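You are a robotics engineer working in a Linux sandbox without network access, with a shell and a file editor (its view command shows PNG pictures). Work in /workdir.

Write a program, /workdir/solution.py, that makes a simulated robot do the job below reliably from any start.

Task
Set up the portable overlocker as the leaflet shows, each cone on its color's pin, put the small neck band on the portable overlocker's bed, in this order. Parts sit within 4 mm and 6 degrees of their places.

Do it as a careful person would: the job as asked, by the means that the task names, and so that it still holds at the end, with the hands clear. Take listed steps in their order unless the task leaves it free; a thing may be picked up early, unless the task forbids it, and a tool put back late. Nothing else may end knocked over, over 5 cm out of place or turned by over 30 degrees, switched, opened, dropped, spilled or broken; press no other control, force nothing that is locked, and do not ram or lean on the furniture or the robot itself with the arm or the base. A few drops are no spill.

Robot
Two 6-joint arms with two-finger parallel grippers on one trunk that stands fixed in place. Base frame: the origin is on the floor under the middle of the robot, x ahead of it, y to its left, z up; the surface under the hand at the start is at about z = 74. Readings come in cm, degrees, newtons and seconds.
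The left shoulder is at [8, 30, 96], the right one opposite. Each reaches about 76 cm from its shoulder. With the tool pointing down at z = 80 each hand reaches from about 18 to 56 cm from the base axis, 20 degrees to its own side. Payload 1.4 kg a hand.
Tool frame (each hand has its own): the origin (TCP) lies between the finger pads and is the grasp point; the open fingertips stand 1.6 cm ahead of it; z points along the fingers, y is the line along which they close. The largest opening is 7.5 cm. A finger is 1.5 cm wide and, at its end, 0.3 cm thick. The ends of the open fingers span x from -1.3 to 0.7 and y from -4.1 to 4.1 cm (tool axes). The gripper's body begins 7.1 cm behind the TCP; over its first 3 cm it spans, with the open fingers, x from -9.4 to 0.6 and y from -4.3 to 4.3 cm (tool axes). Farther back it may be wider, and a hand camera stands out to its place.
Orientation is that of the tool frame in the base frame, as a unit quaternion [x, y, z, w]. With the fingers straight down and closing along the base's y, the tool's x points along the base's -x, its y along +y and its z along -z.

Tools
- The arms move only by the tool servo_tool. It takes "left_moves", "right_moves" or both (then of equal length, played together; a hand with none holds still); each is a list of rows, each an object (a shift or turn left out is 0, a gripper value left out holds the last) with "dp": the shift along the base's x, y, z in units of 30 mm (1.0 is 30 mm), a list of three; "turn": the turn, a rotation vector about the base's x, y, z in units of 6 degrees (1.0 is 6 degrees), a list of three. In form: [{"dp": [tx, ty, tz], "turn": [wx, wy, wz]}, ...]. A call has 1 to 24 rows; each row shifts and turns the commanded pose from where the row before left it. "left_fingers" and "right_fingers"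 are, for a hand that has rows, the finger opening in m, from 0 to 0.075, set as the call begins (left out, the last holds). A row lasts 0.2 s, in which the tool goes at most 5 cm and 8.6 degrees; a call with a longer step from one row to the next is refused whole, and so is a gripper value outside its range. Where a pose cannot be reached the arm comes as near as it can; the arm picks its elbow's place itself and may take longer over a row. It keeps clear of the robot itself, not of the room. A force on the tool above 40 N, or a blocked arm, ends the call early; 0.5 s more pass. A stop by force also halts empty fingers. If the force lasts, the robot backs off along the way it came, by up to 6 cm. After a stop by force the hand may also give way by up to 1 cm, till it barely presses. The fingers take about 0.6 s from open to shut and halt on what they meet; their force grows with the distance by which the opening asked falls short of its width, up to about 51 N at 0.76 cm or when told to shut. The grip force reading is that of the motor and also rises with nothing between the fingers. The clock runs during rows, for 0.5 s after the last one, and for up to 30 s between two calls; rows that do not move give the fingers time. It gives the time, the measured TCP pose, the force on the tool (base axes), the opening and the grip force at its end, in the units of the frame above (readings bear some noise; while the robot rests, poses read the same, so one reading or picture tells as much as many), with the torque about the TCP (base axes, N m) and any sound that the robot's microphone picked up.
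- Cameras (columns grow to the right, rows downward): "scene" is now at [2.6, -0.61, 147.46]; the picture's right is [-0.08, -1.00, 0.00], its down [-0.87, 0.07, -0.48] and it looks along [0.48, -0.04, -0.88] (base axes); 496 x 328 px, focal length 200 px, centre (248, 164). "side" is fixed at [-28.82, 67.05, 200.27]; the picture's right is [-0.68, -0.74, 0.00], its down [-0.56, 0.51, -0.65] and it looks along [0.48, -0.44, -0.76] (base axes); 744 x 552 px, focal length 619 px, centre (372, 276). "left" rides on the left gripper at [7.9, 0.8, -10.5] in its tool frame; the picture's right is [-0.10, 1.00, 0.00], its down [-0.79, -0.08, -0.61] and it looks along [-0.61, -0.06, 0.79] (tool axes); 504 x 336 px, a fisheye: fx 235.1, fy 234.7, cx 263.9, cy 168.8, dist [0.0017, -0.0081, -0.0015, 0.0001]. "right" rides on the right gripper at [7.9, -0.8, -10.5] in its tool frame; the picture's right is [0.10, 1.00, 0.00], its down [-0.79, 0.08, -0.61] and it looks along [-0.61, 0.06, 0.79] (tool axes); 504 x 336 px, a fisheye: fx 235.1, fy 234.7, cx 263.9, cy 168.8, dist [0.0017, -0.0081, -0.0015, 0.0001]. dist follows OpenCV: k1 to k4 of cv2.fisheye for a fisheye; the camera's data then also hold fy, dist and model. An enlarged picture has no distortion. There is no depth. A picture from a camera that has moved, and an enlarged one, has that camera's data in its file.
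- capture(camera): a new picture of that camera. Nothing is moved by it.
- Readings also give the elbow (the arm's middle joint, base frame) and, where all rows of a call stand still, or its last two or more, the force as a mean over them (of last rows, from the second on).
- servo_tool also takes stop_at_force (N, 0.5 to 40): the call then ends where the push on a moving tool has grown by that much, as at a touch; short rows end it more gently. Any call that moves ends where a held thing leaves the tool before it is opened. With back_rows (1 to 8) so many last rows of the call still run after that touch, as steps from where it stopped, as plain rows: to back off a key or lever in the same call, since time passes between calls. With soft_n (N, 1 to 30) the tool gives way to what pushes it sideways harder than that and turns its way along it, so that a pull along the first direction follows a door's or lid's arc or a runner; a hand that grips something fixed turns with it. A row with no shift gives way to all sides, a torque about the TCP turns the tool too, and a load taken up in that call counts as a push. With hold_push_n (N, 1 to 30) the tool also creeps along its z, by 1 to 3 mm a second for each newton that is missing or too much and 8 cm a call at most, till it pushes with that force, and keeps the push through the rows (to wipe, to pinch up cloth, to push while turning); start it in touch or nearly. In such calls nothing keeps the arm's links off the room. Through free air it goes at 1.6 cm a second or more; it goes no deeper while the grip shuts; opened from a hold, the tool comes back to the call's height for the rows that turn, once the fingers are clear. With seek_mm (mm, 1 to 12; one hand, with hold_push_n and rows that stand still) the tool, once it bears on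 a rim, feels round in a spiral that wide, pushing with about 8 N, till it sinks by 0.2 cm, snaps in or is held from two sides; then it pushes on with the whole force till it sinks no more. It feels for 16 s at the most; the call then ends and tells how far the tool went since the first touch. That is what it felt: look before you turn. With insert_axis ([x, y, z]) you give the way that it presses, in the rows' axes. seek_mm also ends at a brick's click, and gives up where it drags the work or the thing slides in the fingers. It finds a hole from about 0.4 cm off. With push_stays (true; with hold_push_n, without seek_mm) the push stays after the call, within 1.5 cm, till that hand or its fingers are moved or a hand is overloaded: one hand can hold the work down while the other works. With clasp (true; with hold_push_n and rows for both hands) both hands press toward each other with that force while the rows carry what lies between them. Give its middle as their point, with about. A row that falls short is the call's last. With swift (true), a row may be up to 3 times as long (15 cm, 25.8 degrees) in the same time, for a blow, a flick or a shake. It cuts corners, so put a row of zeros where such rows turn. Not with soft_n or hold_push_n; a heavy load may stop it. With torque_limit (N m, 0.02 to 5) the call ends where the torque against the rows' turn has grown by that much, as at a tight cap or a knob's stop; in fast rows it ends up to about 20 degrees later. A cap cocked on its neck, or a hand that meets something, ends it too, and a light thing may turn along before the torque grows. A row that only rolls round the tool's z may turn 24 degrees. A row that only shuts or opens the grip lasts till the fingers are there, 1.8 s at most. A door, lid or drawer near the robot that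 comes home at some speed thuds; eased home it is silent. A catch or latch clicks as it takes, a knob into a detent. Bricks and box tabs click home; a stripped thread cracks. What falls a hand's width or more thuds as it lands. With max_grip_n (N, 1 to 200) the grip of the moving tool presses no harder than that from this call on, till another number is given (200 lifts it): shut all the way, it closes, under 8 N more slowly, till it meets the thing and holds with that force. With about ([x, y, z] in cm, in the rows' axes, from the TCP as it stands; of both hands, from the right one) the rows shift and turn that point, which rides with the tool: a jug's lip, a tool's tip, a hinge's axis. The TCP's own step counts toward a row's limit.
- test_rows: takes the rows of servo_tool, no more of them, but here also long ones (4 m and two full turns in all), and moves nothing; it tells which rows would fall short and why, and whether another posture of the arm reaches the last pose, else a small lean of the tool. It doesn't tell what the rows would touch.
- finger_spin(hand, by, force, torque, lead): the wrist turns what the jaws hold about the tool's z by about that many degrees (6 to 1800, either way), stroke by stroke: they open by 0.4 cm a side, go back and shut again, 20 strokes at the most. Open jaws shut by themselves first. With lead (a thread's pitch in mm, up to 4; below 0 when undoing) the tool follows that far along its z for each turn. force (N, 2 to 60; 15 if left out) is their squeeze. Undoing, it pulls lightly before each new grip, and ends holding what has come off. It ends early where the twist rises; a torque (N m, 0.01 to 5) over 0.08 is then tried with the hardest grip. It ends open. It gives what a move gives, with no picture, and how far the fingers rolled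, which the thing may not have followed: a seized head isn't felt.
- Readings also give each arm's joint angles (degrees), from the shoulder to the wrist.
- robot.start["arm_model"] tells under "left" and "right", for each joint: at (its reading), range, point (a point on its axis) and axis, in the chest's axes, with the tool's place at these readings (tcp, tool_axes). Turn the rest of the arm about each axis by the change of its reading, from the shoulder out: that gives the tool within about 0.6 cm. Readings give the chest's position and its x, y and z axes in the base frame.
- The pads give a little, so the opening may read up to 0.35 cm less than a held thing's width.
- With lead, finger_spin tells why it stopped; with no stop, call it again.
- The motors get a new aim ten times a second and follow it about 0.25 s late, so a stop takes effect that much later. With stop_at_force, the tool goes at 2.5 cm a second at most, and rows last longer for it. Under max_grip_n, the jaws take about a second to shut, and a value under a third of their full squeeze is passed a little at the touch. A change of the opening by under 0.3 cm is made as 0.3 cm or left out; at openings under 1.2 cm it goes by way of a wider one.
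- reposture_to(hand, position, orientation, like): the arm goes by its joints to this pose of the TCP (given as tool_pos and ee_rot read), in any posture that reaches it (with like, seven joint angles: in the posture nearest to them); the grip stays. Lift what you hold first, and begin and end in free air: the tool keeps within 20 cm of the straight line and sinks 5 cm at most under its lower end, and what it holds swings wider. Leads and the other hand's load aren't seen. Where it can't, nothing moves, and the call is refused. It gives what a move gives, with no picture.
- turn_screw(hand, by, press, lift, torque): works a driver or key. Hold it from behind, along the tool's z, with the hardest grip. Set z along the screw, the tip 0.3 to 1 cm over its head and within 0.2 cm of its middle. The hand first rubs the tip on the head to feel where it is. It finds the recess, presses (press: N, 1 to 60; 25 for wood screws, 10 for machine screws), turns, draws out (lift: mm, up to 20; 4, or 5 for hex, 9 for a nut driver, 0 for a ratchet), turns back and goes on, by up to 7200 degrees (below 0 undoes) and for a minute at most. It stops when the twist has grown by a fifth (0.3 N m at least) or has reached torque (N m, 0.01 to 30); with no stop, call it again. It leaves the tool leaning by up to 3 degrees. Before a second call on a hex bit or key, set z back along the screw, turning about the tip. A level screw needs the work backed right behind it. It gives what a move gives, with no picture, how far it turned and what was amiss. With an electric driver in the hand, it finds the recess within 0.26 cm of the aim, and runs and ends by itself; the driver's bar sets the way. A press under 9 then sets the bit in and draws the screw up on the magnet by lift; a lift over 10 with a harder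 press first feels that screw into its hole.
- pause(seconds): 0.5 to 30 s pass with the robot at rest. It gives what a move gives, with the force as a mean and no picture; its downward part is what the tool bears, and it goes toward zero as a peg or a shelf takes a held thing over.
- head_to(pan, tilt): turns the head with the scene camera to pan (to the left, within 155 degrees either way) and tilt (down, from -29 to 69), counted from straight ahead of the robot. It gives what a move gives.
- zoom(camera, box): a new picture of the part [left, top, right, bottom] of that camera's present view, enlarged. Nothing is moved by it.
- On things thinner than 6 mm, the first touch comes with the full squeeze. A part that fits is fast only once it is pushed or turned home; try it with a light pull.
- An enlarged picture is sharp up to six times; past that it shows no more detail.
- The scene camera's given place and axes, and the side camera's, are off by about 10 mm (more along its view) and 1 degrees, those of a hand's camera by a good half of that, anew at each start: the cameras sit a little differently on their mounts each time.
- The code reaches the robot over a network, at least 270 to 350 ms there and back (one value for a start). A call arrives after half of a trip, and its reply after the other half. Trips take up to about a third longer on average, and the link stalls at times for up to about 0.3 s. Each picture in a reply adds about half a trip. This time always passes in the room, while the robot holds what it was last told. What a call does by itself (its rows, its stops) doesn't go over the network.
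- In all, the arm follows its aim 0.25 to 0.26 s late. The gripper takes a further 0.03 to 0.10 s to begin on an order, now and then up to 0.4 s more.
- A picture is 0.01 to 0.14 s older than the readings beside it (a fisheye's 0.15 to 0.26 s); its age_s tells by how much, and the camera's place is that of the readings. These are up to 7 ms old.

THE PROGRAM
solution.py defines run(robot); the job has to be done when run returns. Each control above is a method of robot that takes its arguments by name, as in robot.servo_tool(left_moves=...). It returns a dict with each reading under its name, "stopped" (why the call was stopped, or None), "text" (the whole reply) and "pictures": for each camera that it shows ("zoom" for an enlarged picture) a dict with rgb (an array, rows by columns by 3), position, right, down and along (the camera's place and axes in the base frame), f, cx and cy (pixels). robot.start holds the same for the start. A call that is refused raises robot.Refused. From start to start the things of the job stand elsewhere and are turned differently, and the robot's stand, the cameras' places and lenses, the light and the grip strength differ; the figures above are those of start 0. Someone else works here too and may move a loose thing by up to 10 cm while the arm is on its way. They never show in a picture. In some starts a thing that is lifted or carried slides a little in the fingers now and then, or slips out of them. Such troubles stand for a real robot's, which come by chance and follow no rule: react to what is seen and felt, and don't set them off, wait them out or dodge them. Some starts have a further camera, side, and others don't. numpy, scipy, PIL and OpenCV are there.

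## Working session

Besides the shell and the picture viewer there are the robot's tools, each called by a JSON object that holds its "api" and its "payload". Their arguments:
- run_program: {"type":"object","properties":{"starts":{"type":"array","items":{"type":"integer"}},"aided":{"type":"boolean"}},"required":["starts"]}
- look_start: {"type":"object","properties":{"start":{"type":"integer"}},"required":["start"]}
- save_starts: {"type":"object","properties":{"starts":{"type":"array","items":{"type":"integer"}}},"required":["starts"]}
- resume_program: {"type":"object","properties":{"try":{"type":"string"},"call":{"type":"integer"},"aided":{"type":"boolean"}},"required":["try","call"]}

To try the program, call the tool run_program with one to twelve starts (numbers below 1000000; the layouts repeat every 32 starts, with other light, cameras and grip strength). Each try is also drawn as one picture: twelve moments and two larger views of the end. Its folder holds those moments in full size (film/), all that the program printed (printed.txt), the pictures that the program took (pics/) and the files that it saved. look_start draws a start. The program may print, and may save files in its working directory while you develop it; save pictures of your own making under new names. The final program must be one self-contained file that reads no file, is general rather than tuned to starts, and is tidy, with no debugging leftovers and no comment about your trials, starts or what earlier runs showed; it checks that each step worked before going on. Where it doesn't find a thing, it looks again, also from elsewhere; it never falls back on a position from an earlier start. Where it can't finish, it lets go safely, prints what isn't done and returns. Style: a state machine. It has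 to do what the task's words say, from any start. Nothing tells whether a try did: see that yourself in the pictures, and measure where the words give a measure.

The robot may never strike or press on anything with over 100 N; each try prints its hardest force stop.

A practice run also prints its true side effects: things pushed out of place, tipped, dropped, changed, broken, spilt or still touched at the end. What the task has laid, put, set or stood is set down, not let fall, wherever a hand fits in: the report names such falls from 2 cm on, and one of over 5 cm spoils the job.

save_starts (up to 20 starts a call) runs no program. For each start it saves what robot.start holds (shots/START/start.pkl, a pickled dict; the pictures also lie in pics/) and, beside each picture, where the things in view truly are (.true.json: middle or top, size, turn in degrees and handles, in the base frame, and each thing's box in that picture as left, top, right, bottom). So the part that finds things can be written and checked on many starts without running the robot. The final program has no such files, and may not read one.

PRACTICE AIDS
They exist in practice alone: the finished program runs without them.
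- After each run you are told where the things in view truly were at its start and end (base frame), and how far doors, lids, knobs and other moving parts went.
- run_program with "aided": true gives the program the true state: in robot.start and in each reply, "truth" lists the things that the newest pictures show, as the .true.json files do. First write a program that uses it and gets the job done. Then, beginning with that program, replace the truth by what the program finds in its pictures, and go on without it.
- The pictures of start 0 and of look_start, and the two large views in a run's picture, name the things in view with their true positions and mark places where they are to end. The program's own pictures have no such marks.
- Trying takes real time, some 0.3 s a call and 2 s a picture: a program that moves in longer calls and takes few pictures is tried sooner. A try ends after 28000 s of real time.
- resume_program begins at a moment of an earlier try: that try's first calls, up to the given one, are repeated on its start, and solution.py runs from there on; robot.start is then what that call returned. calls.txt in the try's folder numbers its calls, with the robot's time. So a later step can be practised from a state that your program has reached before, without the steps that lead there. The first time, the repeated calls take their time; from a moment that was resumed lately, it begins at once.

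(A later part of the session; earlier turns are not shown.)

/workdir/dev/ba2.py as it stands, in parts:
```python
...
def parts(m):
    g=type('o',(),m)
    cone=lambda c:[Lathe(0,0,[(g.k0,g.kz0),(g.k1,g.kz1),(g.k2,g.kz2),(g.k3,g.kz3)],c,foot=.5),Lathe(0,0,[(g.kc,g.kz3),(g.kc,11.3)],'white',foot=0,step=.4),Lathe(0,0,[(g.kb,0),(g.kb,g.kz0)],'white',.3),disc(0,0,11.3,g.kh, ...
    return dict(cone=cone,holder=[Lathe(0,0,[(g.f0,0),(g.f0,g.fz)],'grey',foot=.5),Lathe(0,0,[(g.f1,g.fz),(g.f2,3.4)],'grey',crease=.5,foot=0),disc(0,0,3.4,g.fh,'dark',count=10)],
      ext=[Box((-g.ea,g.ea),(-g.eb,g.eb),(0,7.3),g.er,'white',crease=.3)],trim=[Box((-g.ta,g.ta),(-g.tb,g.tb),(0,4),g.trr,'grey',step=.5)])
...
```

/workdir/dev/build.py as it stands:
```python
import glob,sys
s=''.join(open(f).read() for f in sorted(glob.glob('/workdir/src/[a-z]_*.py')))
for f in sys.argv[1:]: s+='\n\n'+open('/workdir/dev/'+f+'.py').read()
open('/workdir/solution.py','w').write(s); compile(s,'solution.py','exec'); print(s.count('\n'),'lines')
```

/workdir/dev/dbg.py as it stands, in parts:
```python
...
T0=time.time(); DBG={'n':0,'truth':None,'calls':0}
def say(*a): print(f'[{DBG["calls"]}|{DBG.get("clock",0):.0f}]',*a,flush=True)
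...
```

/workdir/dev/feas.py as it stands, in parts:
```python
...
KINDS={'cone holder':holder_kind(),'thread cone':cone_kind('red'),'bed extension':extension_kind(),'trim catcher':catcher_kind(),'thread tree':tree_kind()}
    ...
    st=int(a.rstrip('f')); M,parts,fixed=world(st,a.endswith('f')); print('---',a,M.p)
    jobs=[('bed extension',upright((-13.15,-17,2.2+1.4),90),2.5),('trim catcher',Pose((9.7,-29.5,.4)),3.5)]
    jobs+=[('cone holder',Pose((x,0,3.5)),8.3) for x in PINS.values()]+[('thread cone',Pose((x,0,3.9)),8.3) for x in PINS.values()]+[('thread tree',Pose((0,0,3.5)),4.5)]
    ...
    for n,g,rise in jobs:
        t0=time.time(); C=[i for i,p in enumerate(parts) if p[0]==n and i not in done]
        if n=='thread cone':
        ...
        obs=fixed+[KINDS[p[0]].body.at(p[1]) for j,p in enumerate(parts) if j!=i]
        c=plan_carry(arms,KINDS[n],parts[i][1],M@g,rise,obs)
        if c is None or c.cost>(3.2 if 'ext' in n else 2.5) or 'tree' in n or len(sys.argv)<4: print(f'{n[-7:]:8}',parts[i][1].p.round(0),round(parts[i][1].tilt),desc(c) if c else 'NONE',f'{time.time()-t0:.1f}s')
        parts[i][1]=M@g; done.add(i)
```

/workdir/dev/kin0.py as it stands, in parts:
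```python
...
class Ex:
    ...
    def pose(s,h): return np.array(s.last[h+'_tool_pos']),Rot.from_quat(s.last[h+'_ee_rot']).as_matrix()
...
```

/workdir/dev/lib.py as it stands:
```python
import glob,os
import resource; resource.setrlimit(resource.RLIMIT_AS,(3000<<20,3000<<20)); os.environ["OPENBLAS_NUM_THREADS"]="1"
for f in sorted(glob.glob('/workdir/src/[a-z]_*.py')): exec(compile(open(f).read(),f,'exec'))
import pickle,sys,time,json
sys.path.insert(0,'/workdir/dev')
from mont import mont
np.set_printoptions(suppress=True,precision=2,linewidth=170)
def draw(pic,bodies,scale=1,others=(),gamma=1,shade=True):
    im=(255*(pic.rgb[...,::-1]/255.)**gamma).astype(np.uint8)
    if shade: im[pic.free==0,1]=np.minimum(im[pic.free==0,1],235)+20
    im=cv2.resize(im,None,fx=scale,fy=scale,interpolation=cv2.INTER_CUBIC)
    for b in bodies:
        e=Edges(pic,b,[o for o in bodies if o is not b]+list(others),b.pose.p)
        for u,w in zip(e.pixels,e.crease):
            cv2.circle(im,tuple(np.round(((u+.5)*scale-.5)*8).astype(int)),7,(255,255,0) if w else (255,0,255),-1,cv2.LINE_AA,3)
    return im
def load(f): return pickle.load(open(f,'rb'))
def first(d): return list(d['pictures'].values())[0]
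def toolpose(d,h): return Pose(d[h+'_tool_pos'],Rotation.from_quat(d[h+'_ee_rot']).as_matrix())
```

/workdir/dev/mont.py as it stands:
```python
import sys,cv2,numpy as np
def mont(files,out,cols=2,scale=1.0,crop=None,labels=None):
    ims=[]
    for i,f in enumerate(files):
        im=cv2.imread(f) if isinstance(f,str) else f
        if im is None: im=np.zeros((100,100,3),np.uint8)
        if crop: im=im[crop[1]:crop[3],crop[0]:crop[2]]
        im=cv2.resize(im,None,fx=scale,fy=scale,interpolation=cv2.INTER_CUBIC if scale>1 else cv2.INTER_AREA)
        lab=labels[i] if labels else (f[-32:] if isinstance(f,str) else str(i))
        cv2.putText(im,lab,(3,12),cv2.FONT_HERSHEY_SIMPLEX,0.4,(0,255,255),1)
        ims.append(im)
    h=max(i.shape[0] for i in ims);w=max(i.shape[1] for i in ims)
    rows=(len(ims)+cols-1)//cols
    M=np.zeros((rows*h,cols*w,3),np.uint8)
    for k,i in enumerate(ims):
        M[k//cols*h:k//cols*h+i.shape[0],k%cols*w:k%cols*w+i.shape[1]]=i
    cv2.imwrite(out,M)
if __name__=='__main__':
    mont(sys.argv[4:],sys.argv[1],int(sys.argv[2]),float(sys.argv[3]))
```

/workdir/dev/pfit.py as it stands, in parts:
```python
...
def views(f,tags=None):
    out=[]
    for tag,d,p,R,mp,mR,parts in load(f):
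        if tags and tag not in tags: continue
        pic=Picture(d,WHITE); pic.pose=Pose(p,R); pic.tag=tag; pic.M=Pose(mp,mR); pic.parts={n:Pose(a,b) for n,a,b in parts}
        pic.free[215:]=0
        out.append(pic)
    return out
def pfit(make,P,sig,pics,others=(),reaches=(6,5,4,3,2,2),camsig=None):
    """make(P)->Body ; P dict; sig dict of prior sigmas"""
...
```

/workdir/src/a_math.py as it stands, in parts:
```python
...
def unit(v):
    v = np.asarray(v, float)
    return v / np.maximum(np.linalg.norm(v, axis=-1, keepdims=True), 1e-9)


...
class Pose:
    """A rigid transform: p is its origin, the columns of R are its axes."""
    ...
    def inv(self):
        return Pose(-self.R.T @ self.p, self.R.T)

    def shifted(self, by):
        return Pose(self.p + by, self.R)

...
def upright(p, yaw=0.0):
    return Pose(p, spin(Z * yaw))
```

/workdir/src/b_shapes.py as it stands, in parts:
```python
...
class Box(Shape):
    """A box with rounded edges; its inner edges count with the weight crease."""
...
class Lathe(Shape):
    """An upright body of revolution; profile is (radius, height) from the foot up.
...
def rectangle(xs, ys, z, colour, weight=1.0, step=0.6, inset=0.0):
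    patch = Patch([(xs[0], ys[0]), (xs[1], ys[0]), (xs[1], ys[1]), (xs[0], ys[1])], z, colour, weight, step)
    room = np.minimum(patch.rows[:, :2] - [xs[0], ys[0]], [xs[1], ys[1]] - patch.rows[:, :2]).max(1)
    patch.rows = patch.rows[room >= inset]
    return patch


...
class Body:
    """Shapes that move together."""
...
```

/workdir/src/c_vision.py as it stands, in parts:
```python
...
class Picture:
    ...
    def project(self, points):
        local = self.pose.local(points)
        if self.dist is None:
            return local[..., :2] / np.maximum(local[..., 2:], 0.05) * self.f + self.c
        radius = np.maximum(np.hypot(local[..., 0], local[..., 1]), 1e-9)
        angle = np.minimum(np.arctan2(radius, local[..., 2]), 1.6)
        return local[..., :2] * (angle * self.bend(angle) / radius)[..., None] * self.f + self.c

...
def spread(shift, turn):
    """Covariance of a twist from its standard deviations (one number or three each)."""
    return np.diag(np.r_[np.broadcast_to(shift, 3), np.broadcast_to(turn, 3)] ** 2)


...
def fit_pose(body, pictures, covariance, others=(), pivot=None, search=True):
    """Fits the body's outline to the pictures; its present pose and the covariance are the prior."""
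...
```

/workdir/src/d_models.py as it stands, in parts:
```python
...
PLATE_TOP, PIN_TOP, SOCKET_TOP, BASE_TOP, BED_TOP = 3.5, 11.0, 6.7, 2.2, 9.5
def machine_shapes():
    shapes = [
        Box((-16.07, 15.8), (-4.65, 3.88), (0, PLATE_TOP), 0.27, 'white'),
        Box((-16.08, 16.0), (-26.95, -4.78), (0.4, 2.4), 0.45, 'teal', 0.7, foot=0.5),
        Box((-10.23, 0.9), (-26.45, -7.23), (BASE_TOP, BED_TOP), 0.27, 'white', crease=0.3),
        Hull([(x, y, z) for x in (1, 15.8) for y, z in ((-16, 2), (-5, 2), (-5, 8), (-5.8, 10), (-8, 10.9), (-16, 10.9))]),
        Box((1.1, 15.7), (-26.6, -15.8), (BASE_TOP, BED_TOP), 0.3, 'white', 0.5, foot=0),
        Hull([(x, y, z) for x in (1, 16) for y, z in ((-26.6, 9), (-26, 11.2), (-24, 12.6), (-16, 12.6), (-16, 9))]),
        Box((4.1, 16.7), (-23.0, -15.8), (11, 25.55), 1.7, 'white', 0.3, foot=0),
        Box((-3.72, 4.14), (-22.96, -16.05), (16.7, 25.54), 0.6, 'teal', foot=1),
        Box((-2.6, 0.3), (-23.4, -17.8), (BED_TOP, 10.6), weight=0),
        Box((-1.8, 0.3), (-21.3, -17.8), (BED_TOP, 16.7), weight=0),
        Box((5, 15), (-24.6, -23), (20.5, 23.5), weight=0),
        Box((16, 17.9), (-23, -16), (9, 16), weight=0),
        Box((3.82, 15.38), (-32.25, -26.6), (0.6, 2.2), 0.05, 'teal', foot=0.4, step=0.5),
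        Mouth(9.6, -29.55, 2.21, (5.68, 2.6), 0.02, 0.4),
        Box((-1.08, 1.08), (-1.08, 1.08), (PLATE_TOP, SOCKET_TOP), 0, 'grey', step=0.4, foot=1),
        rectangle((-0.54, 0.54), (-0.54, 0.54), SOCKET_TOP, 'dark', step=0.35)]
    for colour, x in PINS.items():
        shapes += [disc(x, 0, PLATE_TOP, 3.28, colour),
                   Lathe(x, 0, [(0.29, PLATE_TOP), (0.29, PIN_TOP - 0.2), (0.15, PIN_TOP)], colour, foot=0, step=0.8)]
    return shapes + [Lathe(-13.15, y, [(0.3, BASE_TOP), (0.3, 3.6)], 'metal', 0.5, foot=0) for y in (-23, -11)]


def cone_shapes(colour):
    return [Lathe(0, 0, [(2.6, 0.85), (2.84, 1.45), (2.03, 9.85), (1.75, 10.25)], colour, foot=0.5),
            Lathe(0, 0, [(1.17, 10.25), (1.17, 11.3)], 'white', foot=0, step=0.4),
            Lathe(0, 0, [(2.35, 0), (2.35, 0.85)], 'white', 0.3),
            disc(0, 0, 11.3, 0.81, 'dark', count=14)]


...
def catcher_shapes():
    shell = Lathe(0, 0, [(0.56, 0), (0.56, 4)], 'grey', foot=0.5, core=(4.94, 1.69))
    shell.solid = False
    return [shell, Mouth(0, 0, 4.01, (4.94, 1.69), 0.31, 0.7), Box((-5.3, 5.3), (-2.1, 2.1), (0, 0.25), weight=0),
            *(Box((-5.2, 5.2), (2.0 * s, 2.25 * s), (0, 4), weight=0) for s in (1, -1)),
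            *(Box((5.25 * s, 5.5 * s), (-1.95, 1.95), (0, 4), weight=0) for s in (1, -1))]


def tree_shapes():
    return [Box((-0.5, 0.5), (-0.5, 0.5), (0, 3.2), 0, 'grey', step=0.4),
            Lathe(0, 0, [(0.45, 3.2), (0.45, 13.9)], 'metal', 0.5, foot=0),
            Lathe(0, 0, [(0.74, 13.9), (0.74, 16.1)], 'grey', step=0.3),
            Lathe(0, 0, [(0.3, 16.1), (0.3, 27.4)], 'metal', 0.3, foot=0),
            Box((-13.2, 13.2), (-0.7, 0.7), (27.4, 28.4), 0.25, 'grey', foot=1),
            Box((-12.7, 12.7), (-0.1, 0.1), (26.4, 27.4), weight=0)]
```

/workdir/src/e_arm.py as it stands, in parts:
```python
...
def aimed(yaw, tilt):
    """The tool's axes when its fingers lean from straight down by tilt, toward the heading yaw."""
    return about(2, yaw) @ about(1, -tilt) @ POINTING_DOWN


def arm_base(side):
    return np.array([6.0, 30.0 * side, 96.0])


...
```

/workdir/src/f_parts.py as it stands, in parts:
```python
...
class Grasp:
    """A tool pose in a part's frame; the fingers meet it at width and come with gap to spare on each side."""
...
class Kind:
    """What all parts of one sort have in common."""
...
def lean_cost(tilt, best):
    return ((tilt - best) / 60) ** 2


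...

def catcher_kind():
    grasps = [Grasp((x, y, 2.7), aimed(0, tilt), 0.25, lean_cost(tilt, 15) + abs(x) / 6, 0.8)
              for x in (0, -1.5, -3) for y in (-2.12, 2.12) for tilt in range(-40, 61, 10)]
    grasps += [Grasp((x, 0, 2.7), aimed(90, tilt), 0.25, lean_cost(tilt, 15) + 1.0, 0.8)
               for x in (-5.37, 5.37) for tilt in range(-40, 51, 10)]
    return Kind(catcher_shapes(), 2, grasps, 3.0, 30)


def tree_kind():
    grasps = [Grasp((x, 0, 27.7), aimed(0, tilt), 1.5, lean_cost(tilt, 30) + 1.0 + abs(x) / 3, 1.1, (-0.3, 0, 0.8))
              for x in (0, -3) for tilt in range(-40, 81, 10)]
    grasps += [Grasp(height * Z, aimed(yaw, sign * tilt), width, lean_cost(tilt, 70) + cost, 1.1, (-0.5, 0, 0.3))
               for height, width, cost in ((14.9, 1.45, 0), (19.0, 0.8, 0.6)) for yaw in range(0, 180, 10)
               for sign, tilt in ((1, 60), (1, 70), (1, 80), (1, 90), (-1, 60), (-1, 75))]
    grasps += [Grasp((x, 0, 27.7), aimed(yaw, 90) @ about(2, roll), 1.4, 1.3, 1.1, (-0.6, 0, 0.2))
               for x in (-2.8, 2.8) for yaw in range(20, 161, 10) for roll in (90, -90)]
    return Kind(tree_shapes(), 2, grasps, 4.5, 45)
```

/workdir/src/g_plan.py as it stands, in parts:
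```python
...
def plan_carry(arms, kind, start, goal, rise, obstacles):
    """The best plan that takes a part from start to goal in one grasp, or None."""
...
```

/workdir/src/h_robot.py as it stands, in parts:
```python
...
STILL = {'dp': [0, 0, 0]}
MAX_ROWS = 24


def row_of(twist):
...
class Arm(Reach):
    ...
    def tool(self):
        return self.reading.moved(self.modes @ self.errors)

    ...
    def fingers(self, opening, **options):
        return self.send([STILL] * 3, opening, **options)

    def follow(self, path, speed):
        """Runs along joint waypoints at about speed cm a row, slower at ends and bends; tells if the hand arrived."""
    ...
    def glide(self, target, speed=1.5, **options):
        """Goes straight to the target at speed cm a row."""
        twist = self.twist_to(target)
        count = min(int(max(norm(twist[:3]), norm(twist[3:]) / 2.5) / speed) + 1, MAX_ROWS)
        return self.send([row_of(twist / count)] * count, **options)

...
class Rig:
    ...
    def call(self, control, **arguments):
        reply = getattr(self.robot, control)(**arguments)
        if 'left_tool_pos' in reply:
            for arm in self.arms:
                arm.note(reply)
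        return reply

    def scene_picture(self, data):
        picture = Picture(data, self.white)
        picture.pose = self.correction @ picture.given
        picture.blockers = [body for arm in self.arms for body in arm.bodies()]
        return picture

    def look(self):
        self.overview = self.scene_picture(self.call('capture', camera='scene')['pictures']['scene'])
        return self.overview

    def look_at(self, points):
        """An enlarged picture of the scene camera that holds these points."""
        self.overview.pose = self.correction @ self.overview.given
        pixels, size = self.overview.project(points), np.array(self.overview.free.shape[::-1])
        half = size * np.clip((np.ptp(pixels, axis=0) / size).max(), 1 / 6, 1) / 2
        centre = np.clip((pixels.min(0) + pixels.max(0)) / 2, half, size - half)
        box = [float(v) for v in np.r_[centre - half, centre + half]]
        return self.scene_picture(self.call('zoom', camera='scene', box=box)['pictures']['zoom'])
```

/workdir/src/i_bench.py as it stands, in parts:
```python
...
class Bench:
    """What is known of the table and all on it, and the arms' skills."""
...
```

```bash
cd /workdir; python dev/mont.py tmp/m.png 2 0.75 runs/011_start0/*footz.jpg runs/011_start0/o0075*tree[01].jpg; python - <<'E'
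exec(open('dev/lib.py').read())
V=load('runs/011_start0/views.pkl')
ims=[cv2.cvtColor((255*(np.asarray(v[1]['rgb'])/255.)**.7).astype(np.uint8),cv2.COLOR_RGB2BGR) for v in V if v[0] in('footz','obs')]
mont(ims[:2]+ims[-2:]+[cv2.resize(cv2.imread(f),None,fx=.5,fy=.5) for f in sorted(glob.glob('runs/011_start0/o0075*'))],'tmp/m.png',3,1)
E
```

```text
(no output)
```

View /workdir/tmp/m.png

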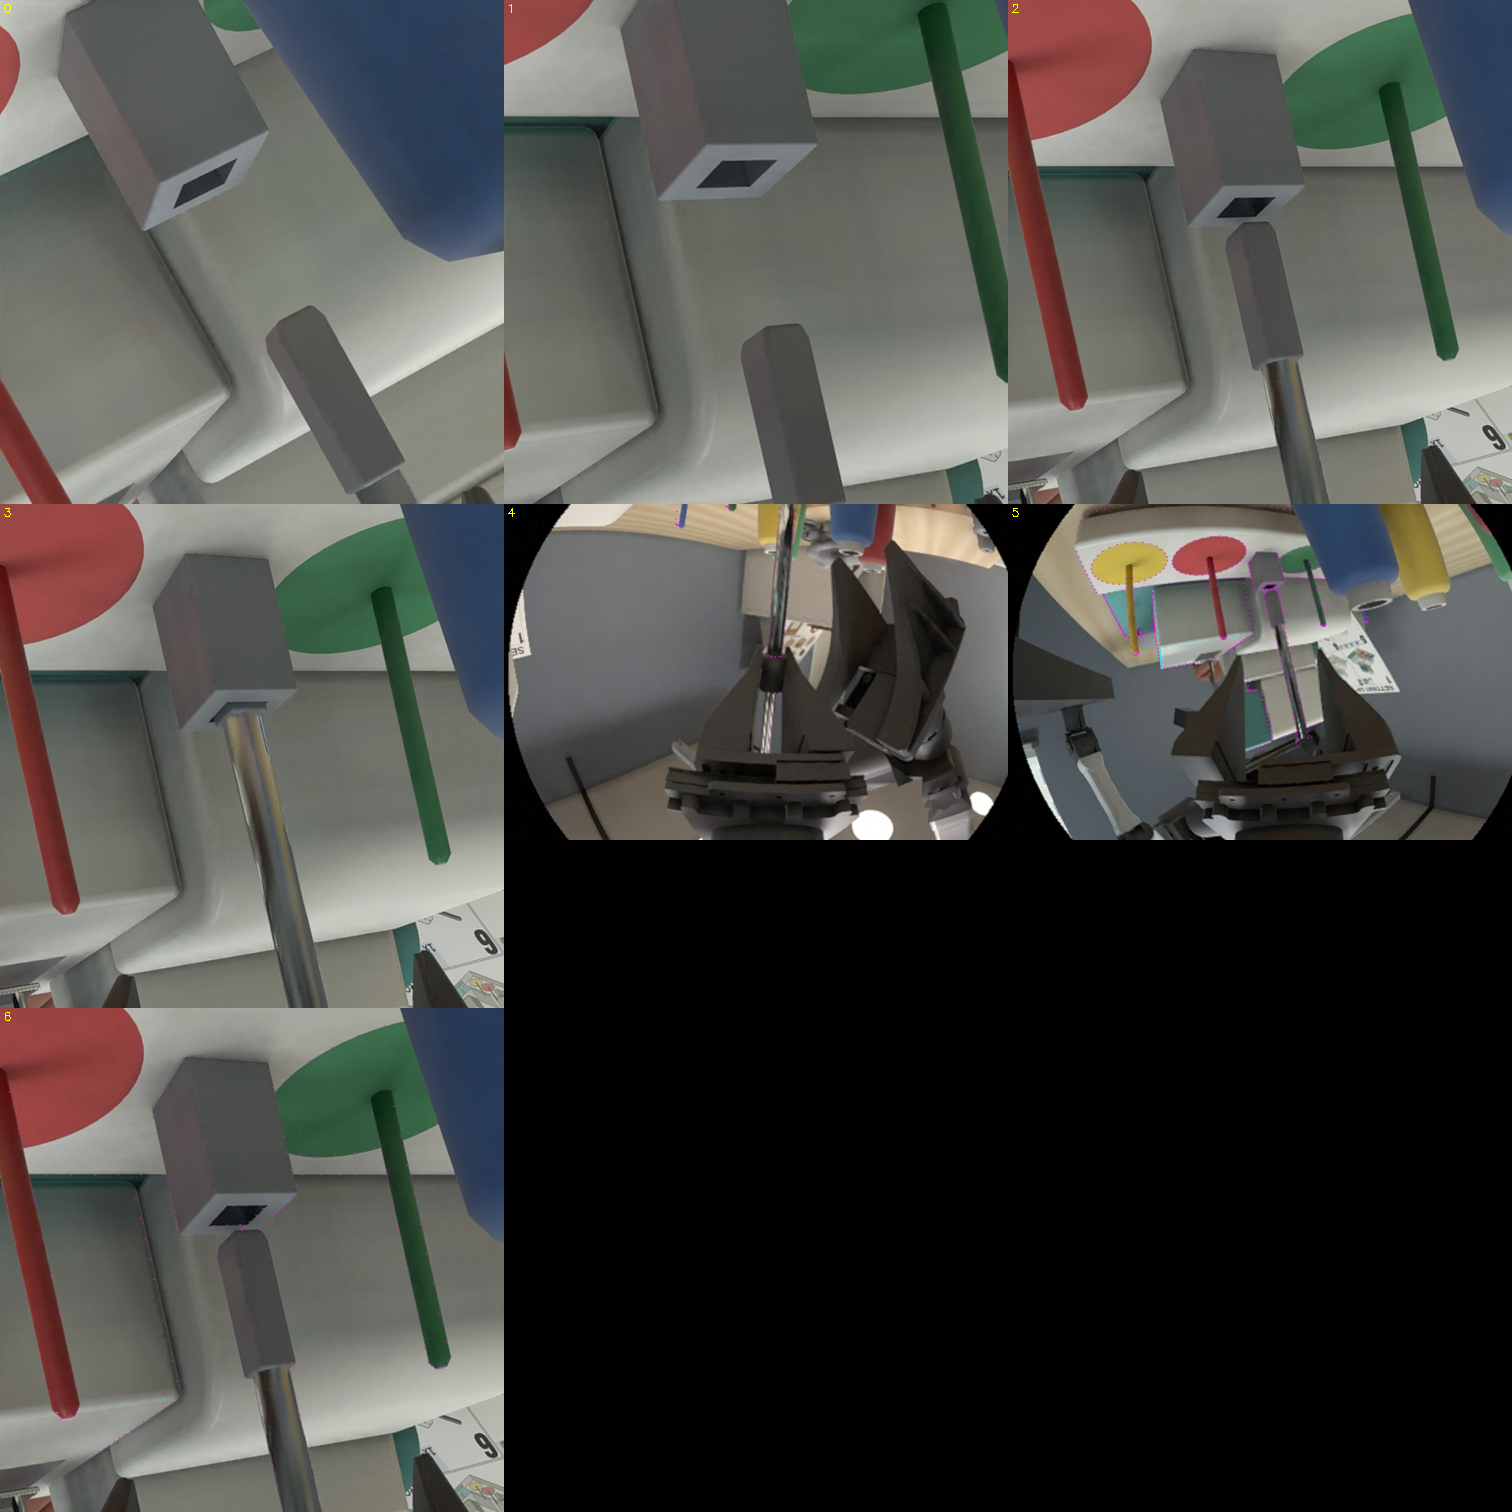

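```bash
cd /workdir; cat > tmp/t.py <<'E'
exec(open('/workdir/dev/pfit.py').read())
V=views('runs/011_start0/views.pkl',('footz',))
for p in V:
    p.free[2:-2,2:-2]=1; p.pose=p.M.inv()@p.pose
    B=Body(machine_shapes()); 
    f=fit_pose(B,[p],spread(.3,.3),[Body(cone_shapes('blue'),Pose((-.2,10.3,.8)))],pivot=np.array([0,0,6.])); p.pose=f.pose.inv()@p.pose; print(f.quality,f.pose.p)
def mk(P):
    g=type('o',(),P)
    return Body([Box((-g.w,g.w),(-g.w,g.w),(g.c,g.h),.05,'metal',foot=0,step=.15),Lathe(0,0,[(.02,0),(g.w-g.k,g.c)],'metal',core=(g.k,g.k),step=.1),Lathe(0,0,[(g.r,g.h),(g.r,12)],'metal',.3,foot=0)],upright((g.x,g.y,g.z),-.8))
P=dict(w=.46,c=.35,h=3.2,k=.3,r=.42,x=.2,y=-.2,z=9.55)
P=pfit(mk,P,{k:.2 for k in P},V,reaches=(16,12,8,6,4,3))
def ms(P):
    g=type('o',(),P)
    return Body([Box((-g.a,g.a),(-g.a,g.a),(3.5,g.t),0,'grey',step=.2,foot=1,crease=1),rectangle((-g.b,g.b),(-g.b,g.b),g.t+.001,'dark',step=.15)])
Q=dict(a=1.08,b=.54,t=6.7); Q=pfit(ms,Q,{k:.1 for k in Q},V,reaches=(6,4,3))
mont([draw(p,[mk(P),ms(Q)],2,gamma=.7,shade=False)[:,150:850] for p in V],'tmp/m.png',2,1)
E
python tmp/t.py
```

```text
0.6496368213938759 [ 0.07 -0.1  -0.01]
0.6717657249539954 [0.03 0.01 0.01]
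w=0.49±0.00 c=0.26±0.11 h=3.43±0.01 k=0.40±0.01 r=0.47±0.05 x=0.43±0.02 y=-0.69±0.03 z=9.42±0.01 | agree 0.36760090577786103
a=1.09±0.00 b=0.55±0.01 t=6.69±0.00 | agree 0.3193730429165548
```

View /workdir/tmp/m.png

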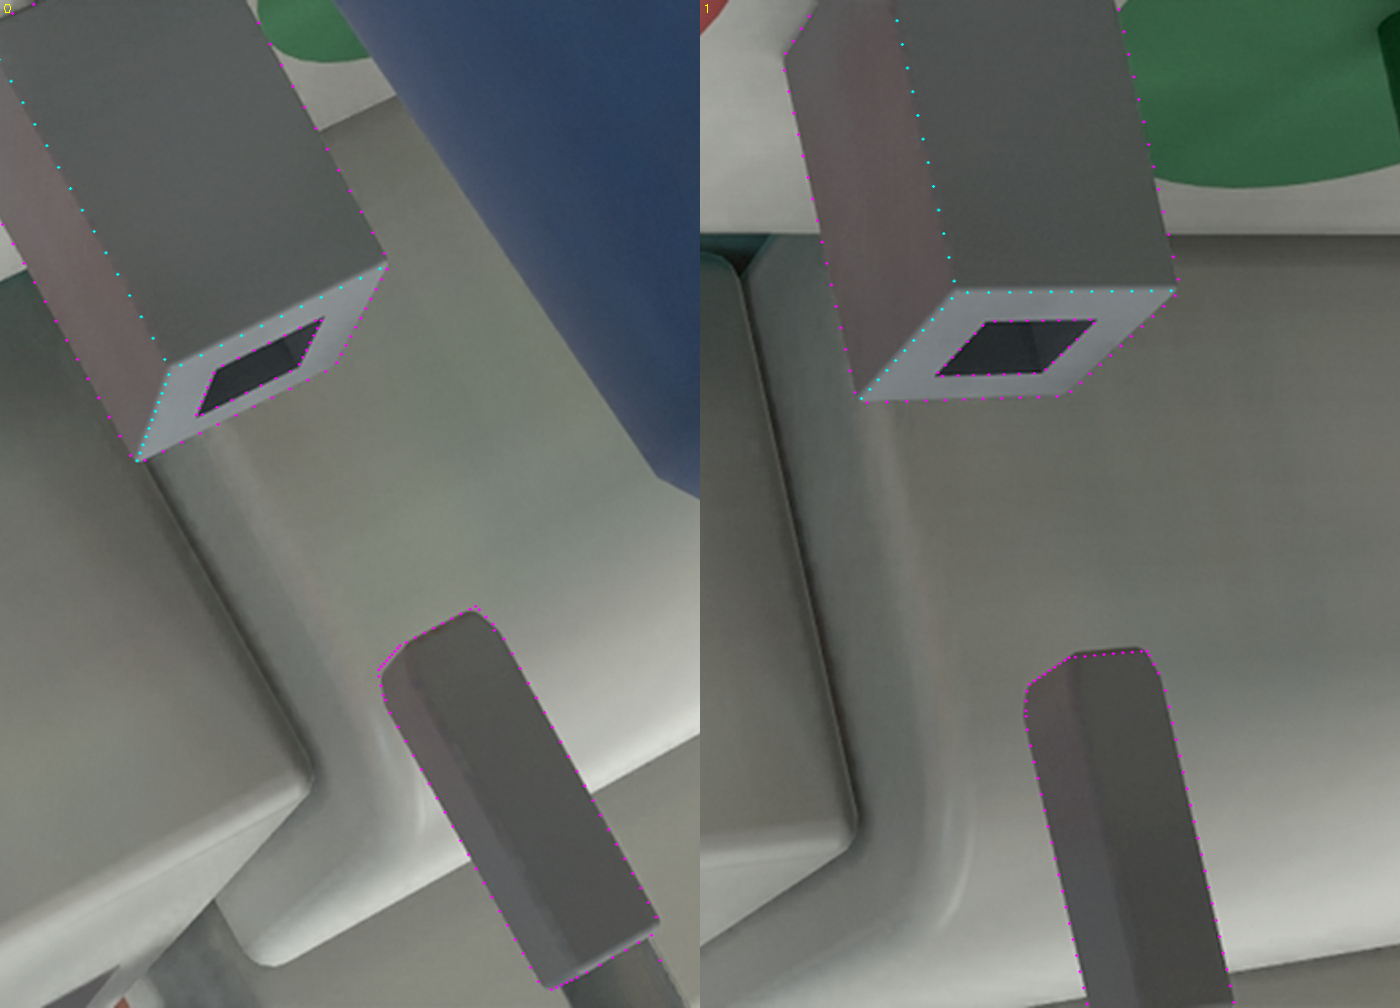

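```bash
cd /workdir; python - <<'E'
s=open('src/d_models.py').read()
s=s.replace("""    return [Box((-0.5, 0.5), (-0.5, 0.5), (0, 3.2), 0, 'grey', step=0.4),
            Lathe(0, 0, [(0.45, 3.2), (0.45, 13.9)], 'metal', 0.5, foot=0),""","""    return [Lathe(0, 0, [(0.01, 0), (0.1, 0.3)], 'metal', step=0.15, core=(0.38, 0.38)),
            Box((-0.49, 0.49), (-0.49, 0.49), (0.3, 3.4), 0.05, 'metal', foot=0, step=0.25),
            Lathe(0, 0, [(0.45, 3.4), (0.45, 13.9)], 'metal', 0.5, foot=0),""")
s=s.replace("Box((-1.08, 1.08), (-1.08, 1.08), (PLATE_TOP, SOCKET_TOP), 0, 'grey', step=0.4, foot=1),","Box((-1.09, 1.09), (-1.09, 1.09), (PLATE_TOP, SOCKET_TOP), 0, 'grey', crease=0.5, step=0.4, foot=1),").replace("rectangle((-0.54, 0.54), (-0.54, 0.54)","rectangle((-0.55, 0.55), (-0.55, 0.55)")
open('src/d_models.py','w').write(s)
s=open('src/f_parts.py').read()
a=s.index('def tree_kind')
s=s[:a]+'''def tree_kind():
    grasps = [Grasp((x, 0, 27.9), aimed(0, tilt), 1.4, lean_cost(tilt, 30) + 1.5 + abs(x) / 3, 1.1, (-0.3, 0, 0.8))
              for x in (0, -2.6) for tilt in range(-40, 81, 10)]
    grasps += [Grasp(height * Z, aimed(yaw, tilt), width, lean_cost(tilt, 70) + cost, 1.2, (-0.5, 0, 0.3))
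               for height, width, cost in ((15.0, 1.45, 0), (19.0, 0.6, 0.8), (22.5, 0.6, 1.3)) for yaw in range(0, 180, 10)
               for tilt in (40, 50, 60, 70, 80, 90)]
    return Kind(tree_shapes(), 2, grasps, 4.5, 45)
'''
open('src/f_parts.py','w').write(s)
s=open('dev/feas.py').read()
s=s.replace("""            t0=time.time(); C=""","""            t0=time.time(); C=""").replace("c=plan_carry(arms,KINDS[n],parts[i][1],M@g,rise,obs)\n        if c is None","c=plan_carry(arms,KINDS[n],parts[i][1],M@g,rise,obs) if n.split()[1] in os.environ.get('ONLY',n) else 0\n        if c==0: pass\n        elif c is None").replace("Pose((9.7,-29.5,.4)),3.5","Pose((9.6,-29.55,.9)),2.2")
open('dev/feas.py','w').write(s)
E
(ONLY="catcher tree" timeout 550 python dev/feas.py $(seq 0 15) > tmp/f1.txt &  ONLY="catcher tree" timeout 550 python dev/feas.py $(seq 16 31) > tmp/f2.txt; wait); cat tmp/f1.txt tmp/f2.txt | tr '\n' ' ' | sed 's/---/\n/g' | sed 's/  */ /g;s/ 7[45]\. *\]/]/g'
```

```text
 0 [42.7 13.7] catcher [ 52. -34.] 0 R g1.1/w0.25@-5,4 0.7(t30 h-86 r25) 1.6(t30 h90 r42) 1.8s ad tree [ 52. -41.] 0 R g0.0/w1.45@-0,15 2.6(t70 h54 r15) 1.3(t70 h50 r59) 3.5s 
 1 [37.7 -1.3] catcher [ 49. -48.] 0 R g1.1/w0.25@5,4 0.6(t30 h-90 r50) 1.7(t30 h90 r20) 1.7s ad tree [ 49. -55.] 0 R g1.5/w1.4@-1,28 0.3(t40 h0 r33) 0.7(t40 h0 r25) 3.8s 
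 2 [42.7 13.7] catcher [ 51. -34.] 0 R g1.1/w0.25@5,4 0.7(t30 h-92 r24) 1.8(t30 h90 r24) 1.7s ad tree [ 51. -41.] 0 R g0.0/w1.45@-0,15 1.8(t70 h48 r16) 1.3(t70 h50 r59) 3.4s 
 3 [47.7 8.7] catcher [ 58. -40.] 0 NONE 1.2s ad tree [ 59. -47.] 0 R g2.6/w1.4@-3,28 0.5(t60 h9 r53) 0.6(t60 h0 r38) 3.4s 
 4 [37.7 -1.3] catcher [ 50. -48.] 0 R g1.1/w0.25@5,4 0.6(t30 h-100 r36) 1.7(t30 h90 r20) 2.0s ad tree [ 46. -55.] 0 R g1.5/w1.4@-1,28 0.3(t40 h-3 r37) 0.7(t40 h0 r25) 3.9s 
 5 [37.7 -1.3] catcher [ 54. -48.] 0 R g1.1/w0.25@-5,4 0.5(t30 h-75 r31) 1.7(t30 h90 r17) 1.2s ad tree [ 46. -56.] 0 R g1.5/w1.4@-1,28 0.3(t40 h0 r35) 0.7(t40 h0 r25) 3.8s 
 6 [42.7 13.7] catcher [ 51. -33.] 0 R g1.1/w0.25@5,4 0.7(t30 h-90 r24) 1.8(t30 h90 r24) 1.7s ad tree [ 51. -40.] 0 R g0.0/w1.45@-0,15 1.8(t70 h50 r16) 1.3(t70 h50 r59) 3.2s 
 7 [42.7 13.7] catcher [ 52. -34.] 0 R g1.1/w0.25@5,4 0.7(t30 h-87 r29) 1.8(t30 h90 r24) 1.7s ad tree [ 53. -40.] 0 NONE 3.3s 
 8 [47.7 18.7] catcher [ 56. -28.] 0 R g0.6/w0.25@-2,3 3.2(t50 h0 r47) 1.4(t50 h0 r62) 1.3s ad tree [ 56. -35.] 0 R g0.0/w1.45@-0,15 1.7(t70 h50 r21) 1.3(t70 h50 r69) 3.2s 
 9 [37.7 18.7] catcher [ 48. -30.] 0 R g1.1/w0.25@-5,4 0.7(t30 h-88 r24) 1.5(t30 h90 r52) 1.8s ad tree [ 49. -37.] 0 NONE 3.0s 
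 10 [47.7 8.7] catcher [ 55. -40.] 0 R g0.8/w0.25@-4,3 2.9(t50 h1 r48) 2.6(t50 h0 r49) 1.2s ad tree [ 56. -47.] 0 R g2.6/w1.4@-3,28 0.5(t60 h1 r56) 0.6(t60 h0 r38) 3.5s 
 11 [47.7 8.7] catcher [ 58. -39.] 0 NONE 1.2s ad tree [ 59. -46.] 0 R g2.6/w1.4@-3,28 0.5(t60 h12 r51) 0.6(t60 h0 r38) 3.4s 
 12 [34.69 1.5] catcher [ 48. -29.] 0 NONE 1.4s ad tree [ 48. -36.] 0 R g0.0/w1.45@0,15 0.4(t80 h-46 r28) 0.2(t80 h39 r17) 1.3s 
 13 [42.7 13.7] catcher [ 51. -35.] 0 R g1.1/w0.25@-5,4 0.6(t30 h-83 r31) 1.6(t30 h90 r42) 1.7s ad tree [ 52. -42.] 0 NONE 3.6s 
 14 [37.7 8.7] catcher [ 47. -39.] 0 R g1.1/w0.25@5,4 0.6(t30 h-83 r45) 1.6(t30 h90 r34) 1.8s ad tree [ 48. -46.] 0 R g2.6/w1.4@-3,28 0.5(t60 h7 r43) 0.7(t60 h0 r31) 3.7s 
 15 [47.7 18.7] catcher [ 58. -29.] 0 R g0.6/w0.25@-2,3 2.9(t50 h-7 r52) 1.4(t50 h0 r62) 1.2s ad tree [ 57. -36.] 0 R g0.0/w1.45@-0,15 1.3(t70 h53 r19) 0.2(t70 h60 r69) 2.7s 
 16 [42.8 15.01] catcher [ 53. -35.] 0 R g1.1/w0.25@5,4 0.7(t30 h-92 r25) 1.6(t30 h89 r27) 1.6s ad tree [ 52. -41.] 0 R g0.0/w1.45@-0,15 1.8(t70 h48 r17) 1.3(t70 h49 r60) 3.4s 
 17 [42.7 13.7] catcher [ 53. -34.] 0 R g1.1/w0.25@5,4 0.7(t30 h-99 r14) 1.8(t30 h90 r24) 1.4s ad tree [ 52. -40.] 0 R g0.0/w1.45@-0,15 0.7(t70 h51 r16) 0.2(t70 h60 r60) 1.8s 
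 18 [47.7 8.7] catcher [ 59. -38.] 0 R g0.6/w0.25@-2,3 3.3(t50 h-1 r59) 1.4(t50 h0 r53) 1.2s ad tree [ 59. -45.] 0 R g2.6/w1.4@-3,28 0.4(t60 h-1 r60) 0.6(t60 h0 r38) 3.1s 
 19 [42.7 13.7] catcher [ 54. -34.] 0 R g1.1/w0.25@5,4 0.7(t30 h-85 r32) 1.8(t30 h90 r24) 1.6s ad tree [ 54. -40.] 0 NONE 3.4s 
 20 [42.7 13.7] catcher [ 51. -33.] 0 R g1.1/w0.25@5,4 0.7(t30 h-93 r21) 1.8(t30 h90 r24) 1.7s ad tree [ 51. -40.] 0 R g0.0/w1.45@-0,15 1.4(t70 h57 r14) 0.2(t70 h60 r60) 3.1s 
 21 [47.7 8.7] catcher [ 56. -39.] 0 R g0.6/w0.25@-2,3 3.2(t50 h-3 r50) 1.4(t50 h0 r53) 1.3s ad tree [ 55. -46.] 0 R g0.0/w1.45@-0,15 1.8(t70 h47 r16) 1.3(t70 h50 r59) 3.3s 
 22 [37.7 38.7] catcher [ 46. -10.] 0 NONE 1.9s ad tree [ 45. -17.] 0 R g0.9/w0.6@-0,18 0.9(t90 h49 r8) 0.2(t90 h50 r26) 5.0s 
 23 [47.7 8.7] catcher [ 56. -39.] 0 R g0.6/w0.25@-2,3 2.8(t50 h-2 r52) 1.4(t50 h0 r53) 1.3s ad tree [ 56. -46.] 0 R g0.0/w1.45@-0,15 1.8(t70 h48 r16) 1.3(t70 h50 r59) 3.2s 
 24 [42.7 13.7] catcher [ 57. -32.] 0 R g1.1/w0.25@5,4 0.8(t30 h-71 r48) 1.8(t30 h90 r24) 1.2s ad tree [ 52. -40.] 0 R g0.0/w1.45@-0,15 1.8(t70 h54 r15) 1.3(t70 h50 r59) 3.3s 
 25 [47.7 8.7] catcher [ 56. -38.] 0 R g0.6/w0.25@-2,3 2.7(t50 h-4 r49) 1.4(t50 h0 r53) 1.3s ad tree [ 55. -45.] 0 R g0.0/w1.45@-0,15 1.8(t70 h46 r17) 1.3(t70 h50 r59) 3.4s 
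 26 [47.7 8.7] catcher [ 59. -41.] 0 R g0.6/w0.25@-2,3 3.2(t50 h-4 r60) 1.4(t50 h0 r53) 1.2s ad tree [ 58. -48.] 0 R g0.0/w1.45@-0,15 2.0(t70 h46 r17) 1.3(t70 h50 r59) 3.2s 
 27 [47.7 8.7] catcher [ 59. -39.] 0 NONE 1.1s ad tree [ 59. -46.] 0 R g2.6/w1.4@-3,28 0.5(t60 h4 r60) 0.6(t60 h0 r38) 3.2s 
 28 [37.7 18.7] catcher [ 49. -28.] 0 R g1.1/w0.25@5,4 0.7(t30 h-88 r19) 1.5(t30 h90 r41) 1.8s ad tree [ 49. -35.] 0 NONE 2.9s 
 29 [47.7 18.7] catcher [ 57. -29.] 0 R g0.6/w0.25@-2,3 2.5(t50 h-6 r50) 1.4(t50 h0 r62) 1.3s ad tree [ 56. -35.] 0 R g0.0/w1.45@-0,15 0.8(t70 h54 r18) 0.2(t70 h60 r69) 2.1s 
 30 [42.7 13.7] catcher [ 51. -36.] 0 R g1.1/w0.25@-5,4 0.8(t30 h-89 r24) 1.6(t30 h90 r42) 1.7s ad tree [ 52. -42.] 0 R g0.0/w1.45@-0,15 2.0(t70 h51 r15) 1.3(t70 h50 r59) 3.4s 
 31 [47.7 8.7] catcher [ 57. -40.] 0 R g0.6/w0.25@-2,3 3.2(t50 h-5 r54) 1.4(t50 h0 r53) 1.2s ad tree [ 56. -47.] 0 R g0.0/w1.45@-0,15 1.8(t70 h45 r17) 1.3(t70 h50 r59) 3.3s 
```

```bash
cd /workdir; python - <<'E'
s=open('src/f_parts.py').read()
a=s.index('def catcher_kind')
s=s[:a]+'''def catcher_kind():
    grasps = [Grasp((x, y, 2.8), aimed(0, tilt), 0.25, lean_cost(tilt, 15) + abs(x) / 6, 0.7)
              for x in (0, -1.5, -3) for y in (-2.12, 2.12) for tilt in range(-40, 61, 10)]
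    grasps += [Grasp((x, y, 2.9), aimed(90, tilt), 0.25, lean_cost(tilt, 15) + 0.8 + abs(y) / 2, 0.7)
               for x in (-5.37, 5.37) for y in (0, -0.5) for tilt in range(-40, 51, 5)]
    return Kind(catcher_shapes(), 2, grasps, 3.0, 30)


def tree_kind():
    grasps = [Grasp((x, 0, 27.9), aimed(0, tilt), 1.4, lean_cost(tilt, 30) + 2.5 + abs(x) / 3, 1.1, (-0.3, 0, 0.8))
              for x in (0, -2.6) for tilt in range(-40, 81, 10)]
    grasps += [Grasp(height * Z, aimed(yaw, tilt), width, lean_cost(tilt, 70) + cost, 1.0, (-0.4, 0, depth))
               for height, width, depth, cost in ((15.0, 1.45, 0.3, 0), (14.2, 1.45, 0.3, 0.2), (12.0, 0.9, 0.7, 0.5))
               for yaw in range(0, 180, 10) for tilt in (55, 62, 69, 76, 83, 90)]
    return Kind(tree_shapes(), 2, grasps, 4.5, 45)
'''
open('src/f_parts.py','w').write(s)
E
(ONLY="catcher tree" timeout 550 python dev/feas.py 0 1 3 7 9 10 11 12 > tmp/f1.txt &  ONLY="catcher tree" timeout 550 python dev/feas.py 13 14 18 19 22 27 28 26 > tmp/f2.txt; wait); cat tmp/f1.txt tmp/f2.txt | tr '\n' ' ' | sed 's/---/\n/g' | sed 's/  */ /g;s/ 7[45]\. *\]/]/g'
```

```text
 0 [42.7 13.7] catcher [ 52. -34.] 0 R g0.9/w0.25@-5,4 1.0(t35 h-86 r25) 0.9(t35 h90 r41) 3.7s ad tree [ 52. -41.] 0 R g0.5/w0.9@-1,12 1.5(t62 h54 r23) 1.1(t62 h50 r65) 6.6s 
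 1 [37.7 -1.3] catcher [ 49. -48.] 0 R g0.9/w0.25@-5,4 0.8(t35 h-90 r38) 1.0(t35 h90 r14) 3.7s ad tree [ 49. -55.] 0 R g2.5/w1.4@-1,28 0.3(t40 h0 r33) 0.7(t40 h0 r25) 7.2s 
 3 [47.7 8.7] catcher [ 58. -40.] 0 NONE 2.2s ad tree [ 59. -47.] 0 R g3.6/w1.4@-3,28 0.5(t60 h9 r53) 0.6(t60 h0 r38) 6.0s 
 7 [42.7 13.7] catcher [ 52. -34.] 0 R g0.9/w0.25@5,4 0.9(t35 h-87 r27) 1.1(t35 h90 r26) 3.6s ad tree [ 53. -40.] 0 R g0.6/w0.9@-1,12 1.8(t55 h53 r30) 1.4(t55 h50 r70) 6.4s 
 9 [37.7 18.7] catcher [ 48. -30.] 0 R g0.9/w0.25@-5,4 0.9(t35 h-88 r21) 0.8(t35 h90 r51) 3.6s ad tree [ 49. -37.] 0 R g0.2/w1.45@-0,14 2.3(t69 h42 r23) 2.0(t69 h40 r63) 5.7s 
 10 [47.7 8.7] catcher [ 55. -40.] 0 R g0.8/w0.25@-4,3 3.0(t50 h1 r48) 2.2(t50 h0 r49) 2.3s ad tree [ 56. -47.] 0 R g0.5/w0.9@-1,12 0.8(t62 h51 r22) 1.1(t62 h50 r65) 7.0s 
 11 [47.7 8.7] catcher [ 58. -39.] 0 NONE 2.2s ad tree [ 59. -46.] 0 R g3.6/w1.4@-3,28 0.5(t60 h12 r51) 0.6(t60 h0 r38) 6.2s 
 12 [34.69 1.5] catcher [ 48. -29.] 0 NONE 2.6s ad tree [ 48. -36.] 0 R g0.0/w1.45@0,15 0.4(t76 h-46 r31) 0.2(t76 h39 r20) 5.2s 
 13 [42.7 13.7] catcher [ 51. -35.] 0 R g0.9/w0.25@-5,4 0.8(t35 h-83 r31) 0.9(t35 h90 r41) 3.7s ad tree [ 52. -42.] 0 R g0.6/w0.9@-1,12 1.9(t55 h57 r29) 1.4(t55 h50 r70) 7.1s 
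 14 [37.7 8.7] catcher [ 47. -39.] 0 R g0.9/w0.25@5,4 0.8(t35 h-83 r43) 0.9(t35 h90 r32) 3.9s ad tree [ 48. -46.] 0 R g0.2/w1.45@-0,14 2.6(t69 h47 r15) 2.0(t69 h40 r43) 6.8s 
 18 [47.7 8.7] catcher [ 59. -38.] 0 R g0.8/w0.25@-4,3 3.1(t50 h-1 r55) 2.2(t50 h0 r49) 2.3s ad tree [ 59. -45.] 0 R g0.6/w0.9@-1,12 2.3(t55 h49 r31) 1.5(t55 h50 r70) 6.2s 
 19 [42.7 13.7] catcher [ 54. -34.] 0 R g0.9/w0.25@5,4 0.9(t35 h-85 r30) 1.1(t35 h90 r26) 3.2s ad tree [ 54. -40.] 0 NONE 6.3s 
 22 [37.7 38.7] catcher [ 46. -10.] 0 NONE 3.2s ad tree [ 45. -17.] 0 L g0.5/w0.9@1,12 0.3(t62 h-41 r69) 1.0(t62 h-40 r24) 10.7s 
 27 [47.7 8.7] catcher [ 59. -39.] 0 NONE 2.2s ad tree [ 59. -46.] 0 R g3.6/w1.4@-3,28 0.5(t60 h4 r60) 0.6(t60 h0 r38) 6.2s 
 28 [37.7 18.7] catcher [ 49. -28.] 0 R g0.9/w0.25@5,4 0.9(t35 h-88 r16) 0.9(t35 h90 r43) 3.6s ad tree [ 49. -35.] 0 R g0.2/w1.45@-0,14 2.3(t69 h42 r25) 2.0(t69 h40 r63) 5.5s 
 26 [47.7 8.7] catcher [ 59. -41.] 0 R g0.8/w0.25@-4,3 3.0(t50 h-4 r56) 2.2(t50 h0 r49) 2.3s ad tree [ 58. -48.] 0 R g0.5/w0.9@-1,12 0.9(t62 h46 r24) 1.1(t62 h50 r65) 6.3s 
```

```bash
cd /workdir
python - <<'E'
s=open('src/h_robot.py').read()
s+='''
    def panorama(self, points):
        """One sharp picture that holds these points, put together from enlarged ones."""
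        self.overview.pose = self.correction @ self.overview.given
        pixels, size = self.overview.project(points), np.array(self.overview.free.shape[::-1])
        low, high = np.clip(pixels.min(0), 0, size), np.clip(pixels.max(0), 0, size)
        tile = size / PANORAMA_SCALE
        counts = np.clip(np.ceil((high - low) / tile - 0.1), 1, PANORAMA_SCALE).astype(int)
        corner = np.clip((low + high - counts * tile) / 2, 0, size - counts * tile)
        tiles = [[self.enlarged('scene', corner + tile * (column, row), tile) for column in range(counts[0])]
                 for row in range(counts[1])]
        return self.scene_picture({**tiles[0][0], 'rgb': np.vstack([np.hstack([t['rgb'] for t in row]) for row in tiles])})

    def enlarged(self, camera, corner, size):
        return self.call('zoom', camera=camera, box=[float(v) for v in np.r_[corner, corner + size]])['pictures']['zoom']
'''
s=s.replace("MAX_ROWS = 24\n","MAX_ROWS = 24\nPANORAMA_SCALE = 3\n")
s=s.replace('''        box = [float(v) for v in np.r_[centre - half, centre + half]]
        return self.scene_picture(self.call('zoom', camera='scene', box=box)['pictures']['zoom'])''','''        return self.scene_picture(self.enlarged('scene', centre - half, 2 * half))''')
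open('src/h_robot.py','w').write(s)
E
cat > dev/x7.py <<'E'
PARKED=np.array([0,-20,70,84,0,0.])
def run(robot):
    b=Bench(robot); rig=b.rig; D=[]; TR=list(robot.start['truth'])
    _e=rig.enlarged
    for arm in rig.arms:
        arm.fingers(3.0); out=unit((arm.tool.p-arm_base(arm.side))*[1,1,0])
        arm.glide(Pose((arm_base(arm.side)+24*out)*[1,1,0]+91*Z,arm.tool.R),2.5)
        arm.glide(arm.tool.shifted(12*Z),2.5)
        high=np.r_[arm.joints[0],PARKED[1:]]
        say(arm.joints,arm.follow([arm.joints,high,PARKED],3.2),arm.joints)
    rig.call('head_to',pan=0,tilt=55); rig.look(); full=DBG['last']['pictures']['scene']; TR+=DBG['truth']
    got=[]
    sp=rig.scene_picture
    rig.scene_picture=lambda d:(got.append(d),sp(d))[1]
    rig.enlarged=lambda *a:(lambda d:(TR.extend(DBG['truth']),d)[1])(_e(*a))
    p=rig.panorama([(x,y,z) for x,z in((17,74),(80,74),(66,103)) for y in(-80,80)])
    cv2.imwrite('pano.jpg',p.rgb[...,::-1])
    pickle.dump(dict(full=full,pano=got[-1],truth=TR,start={k:v for k,v in robot.start['pictures'].items() if k!='side'},joints=[a.joints for a in rig.arms]),open('survey.pkl','wb'))
    say('time',time.time()-T0)
E
python dev/build.py dbg aid x7
```

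```text
1609 lines
```

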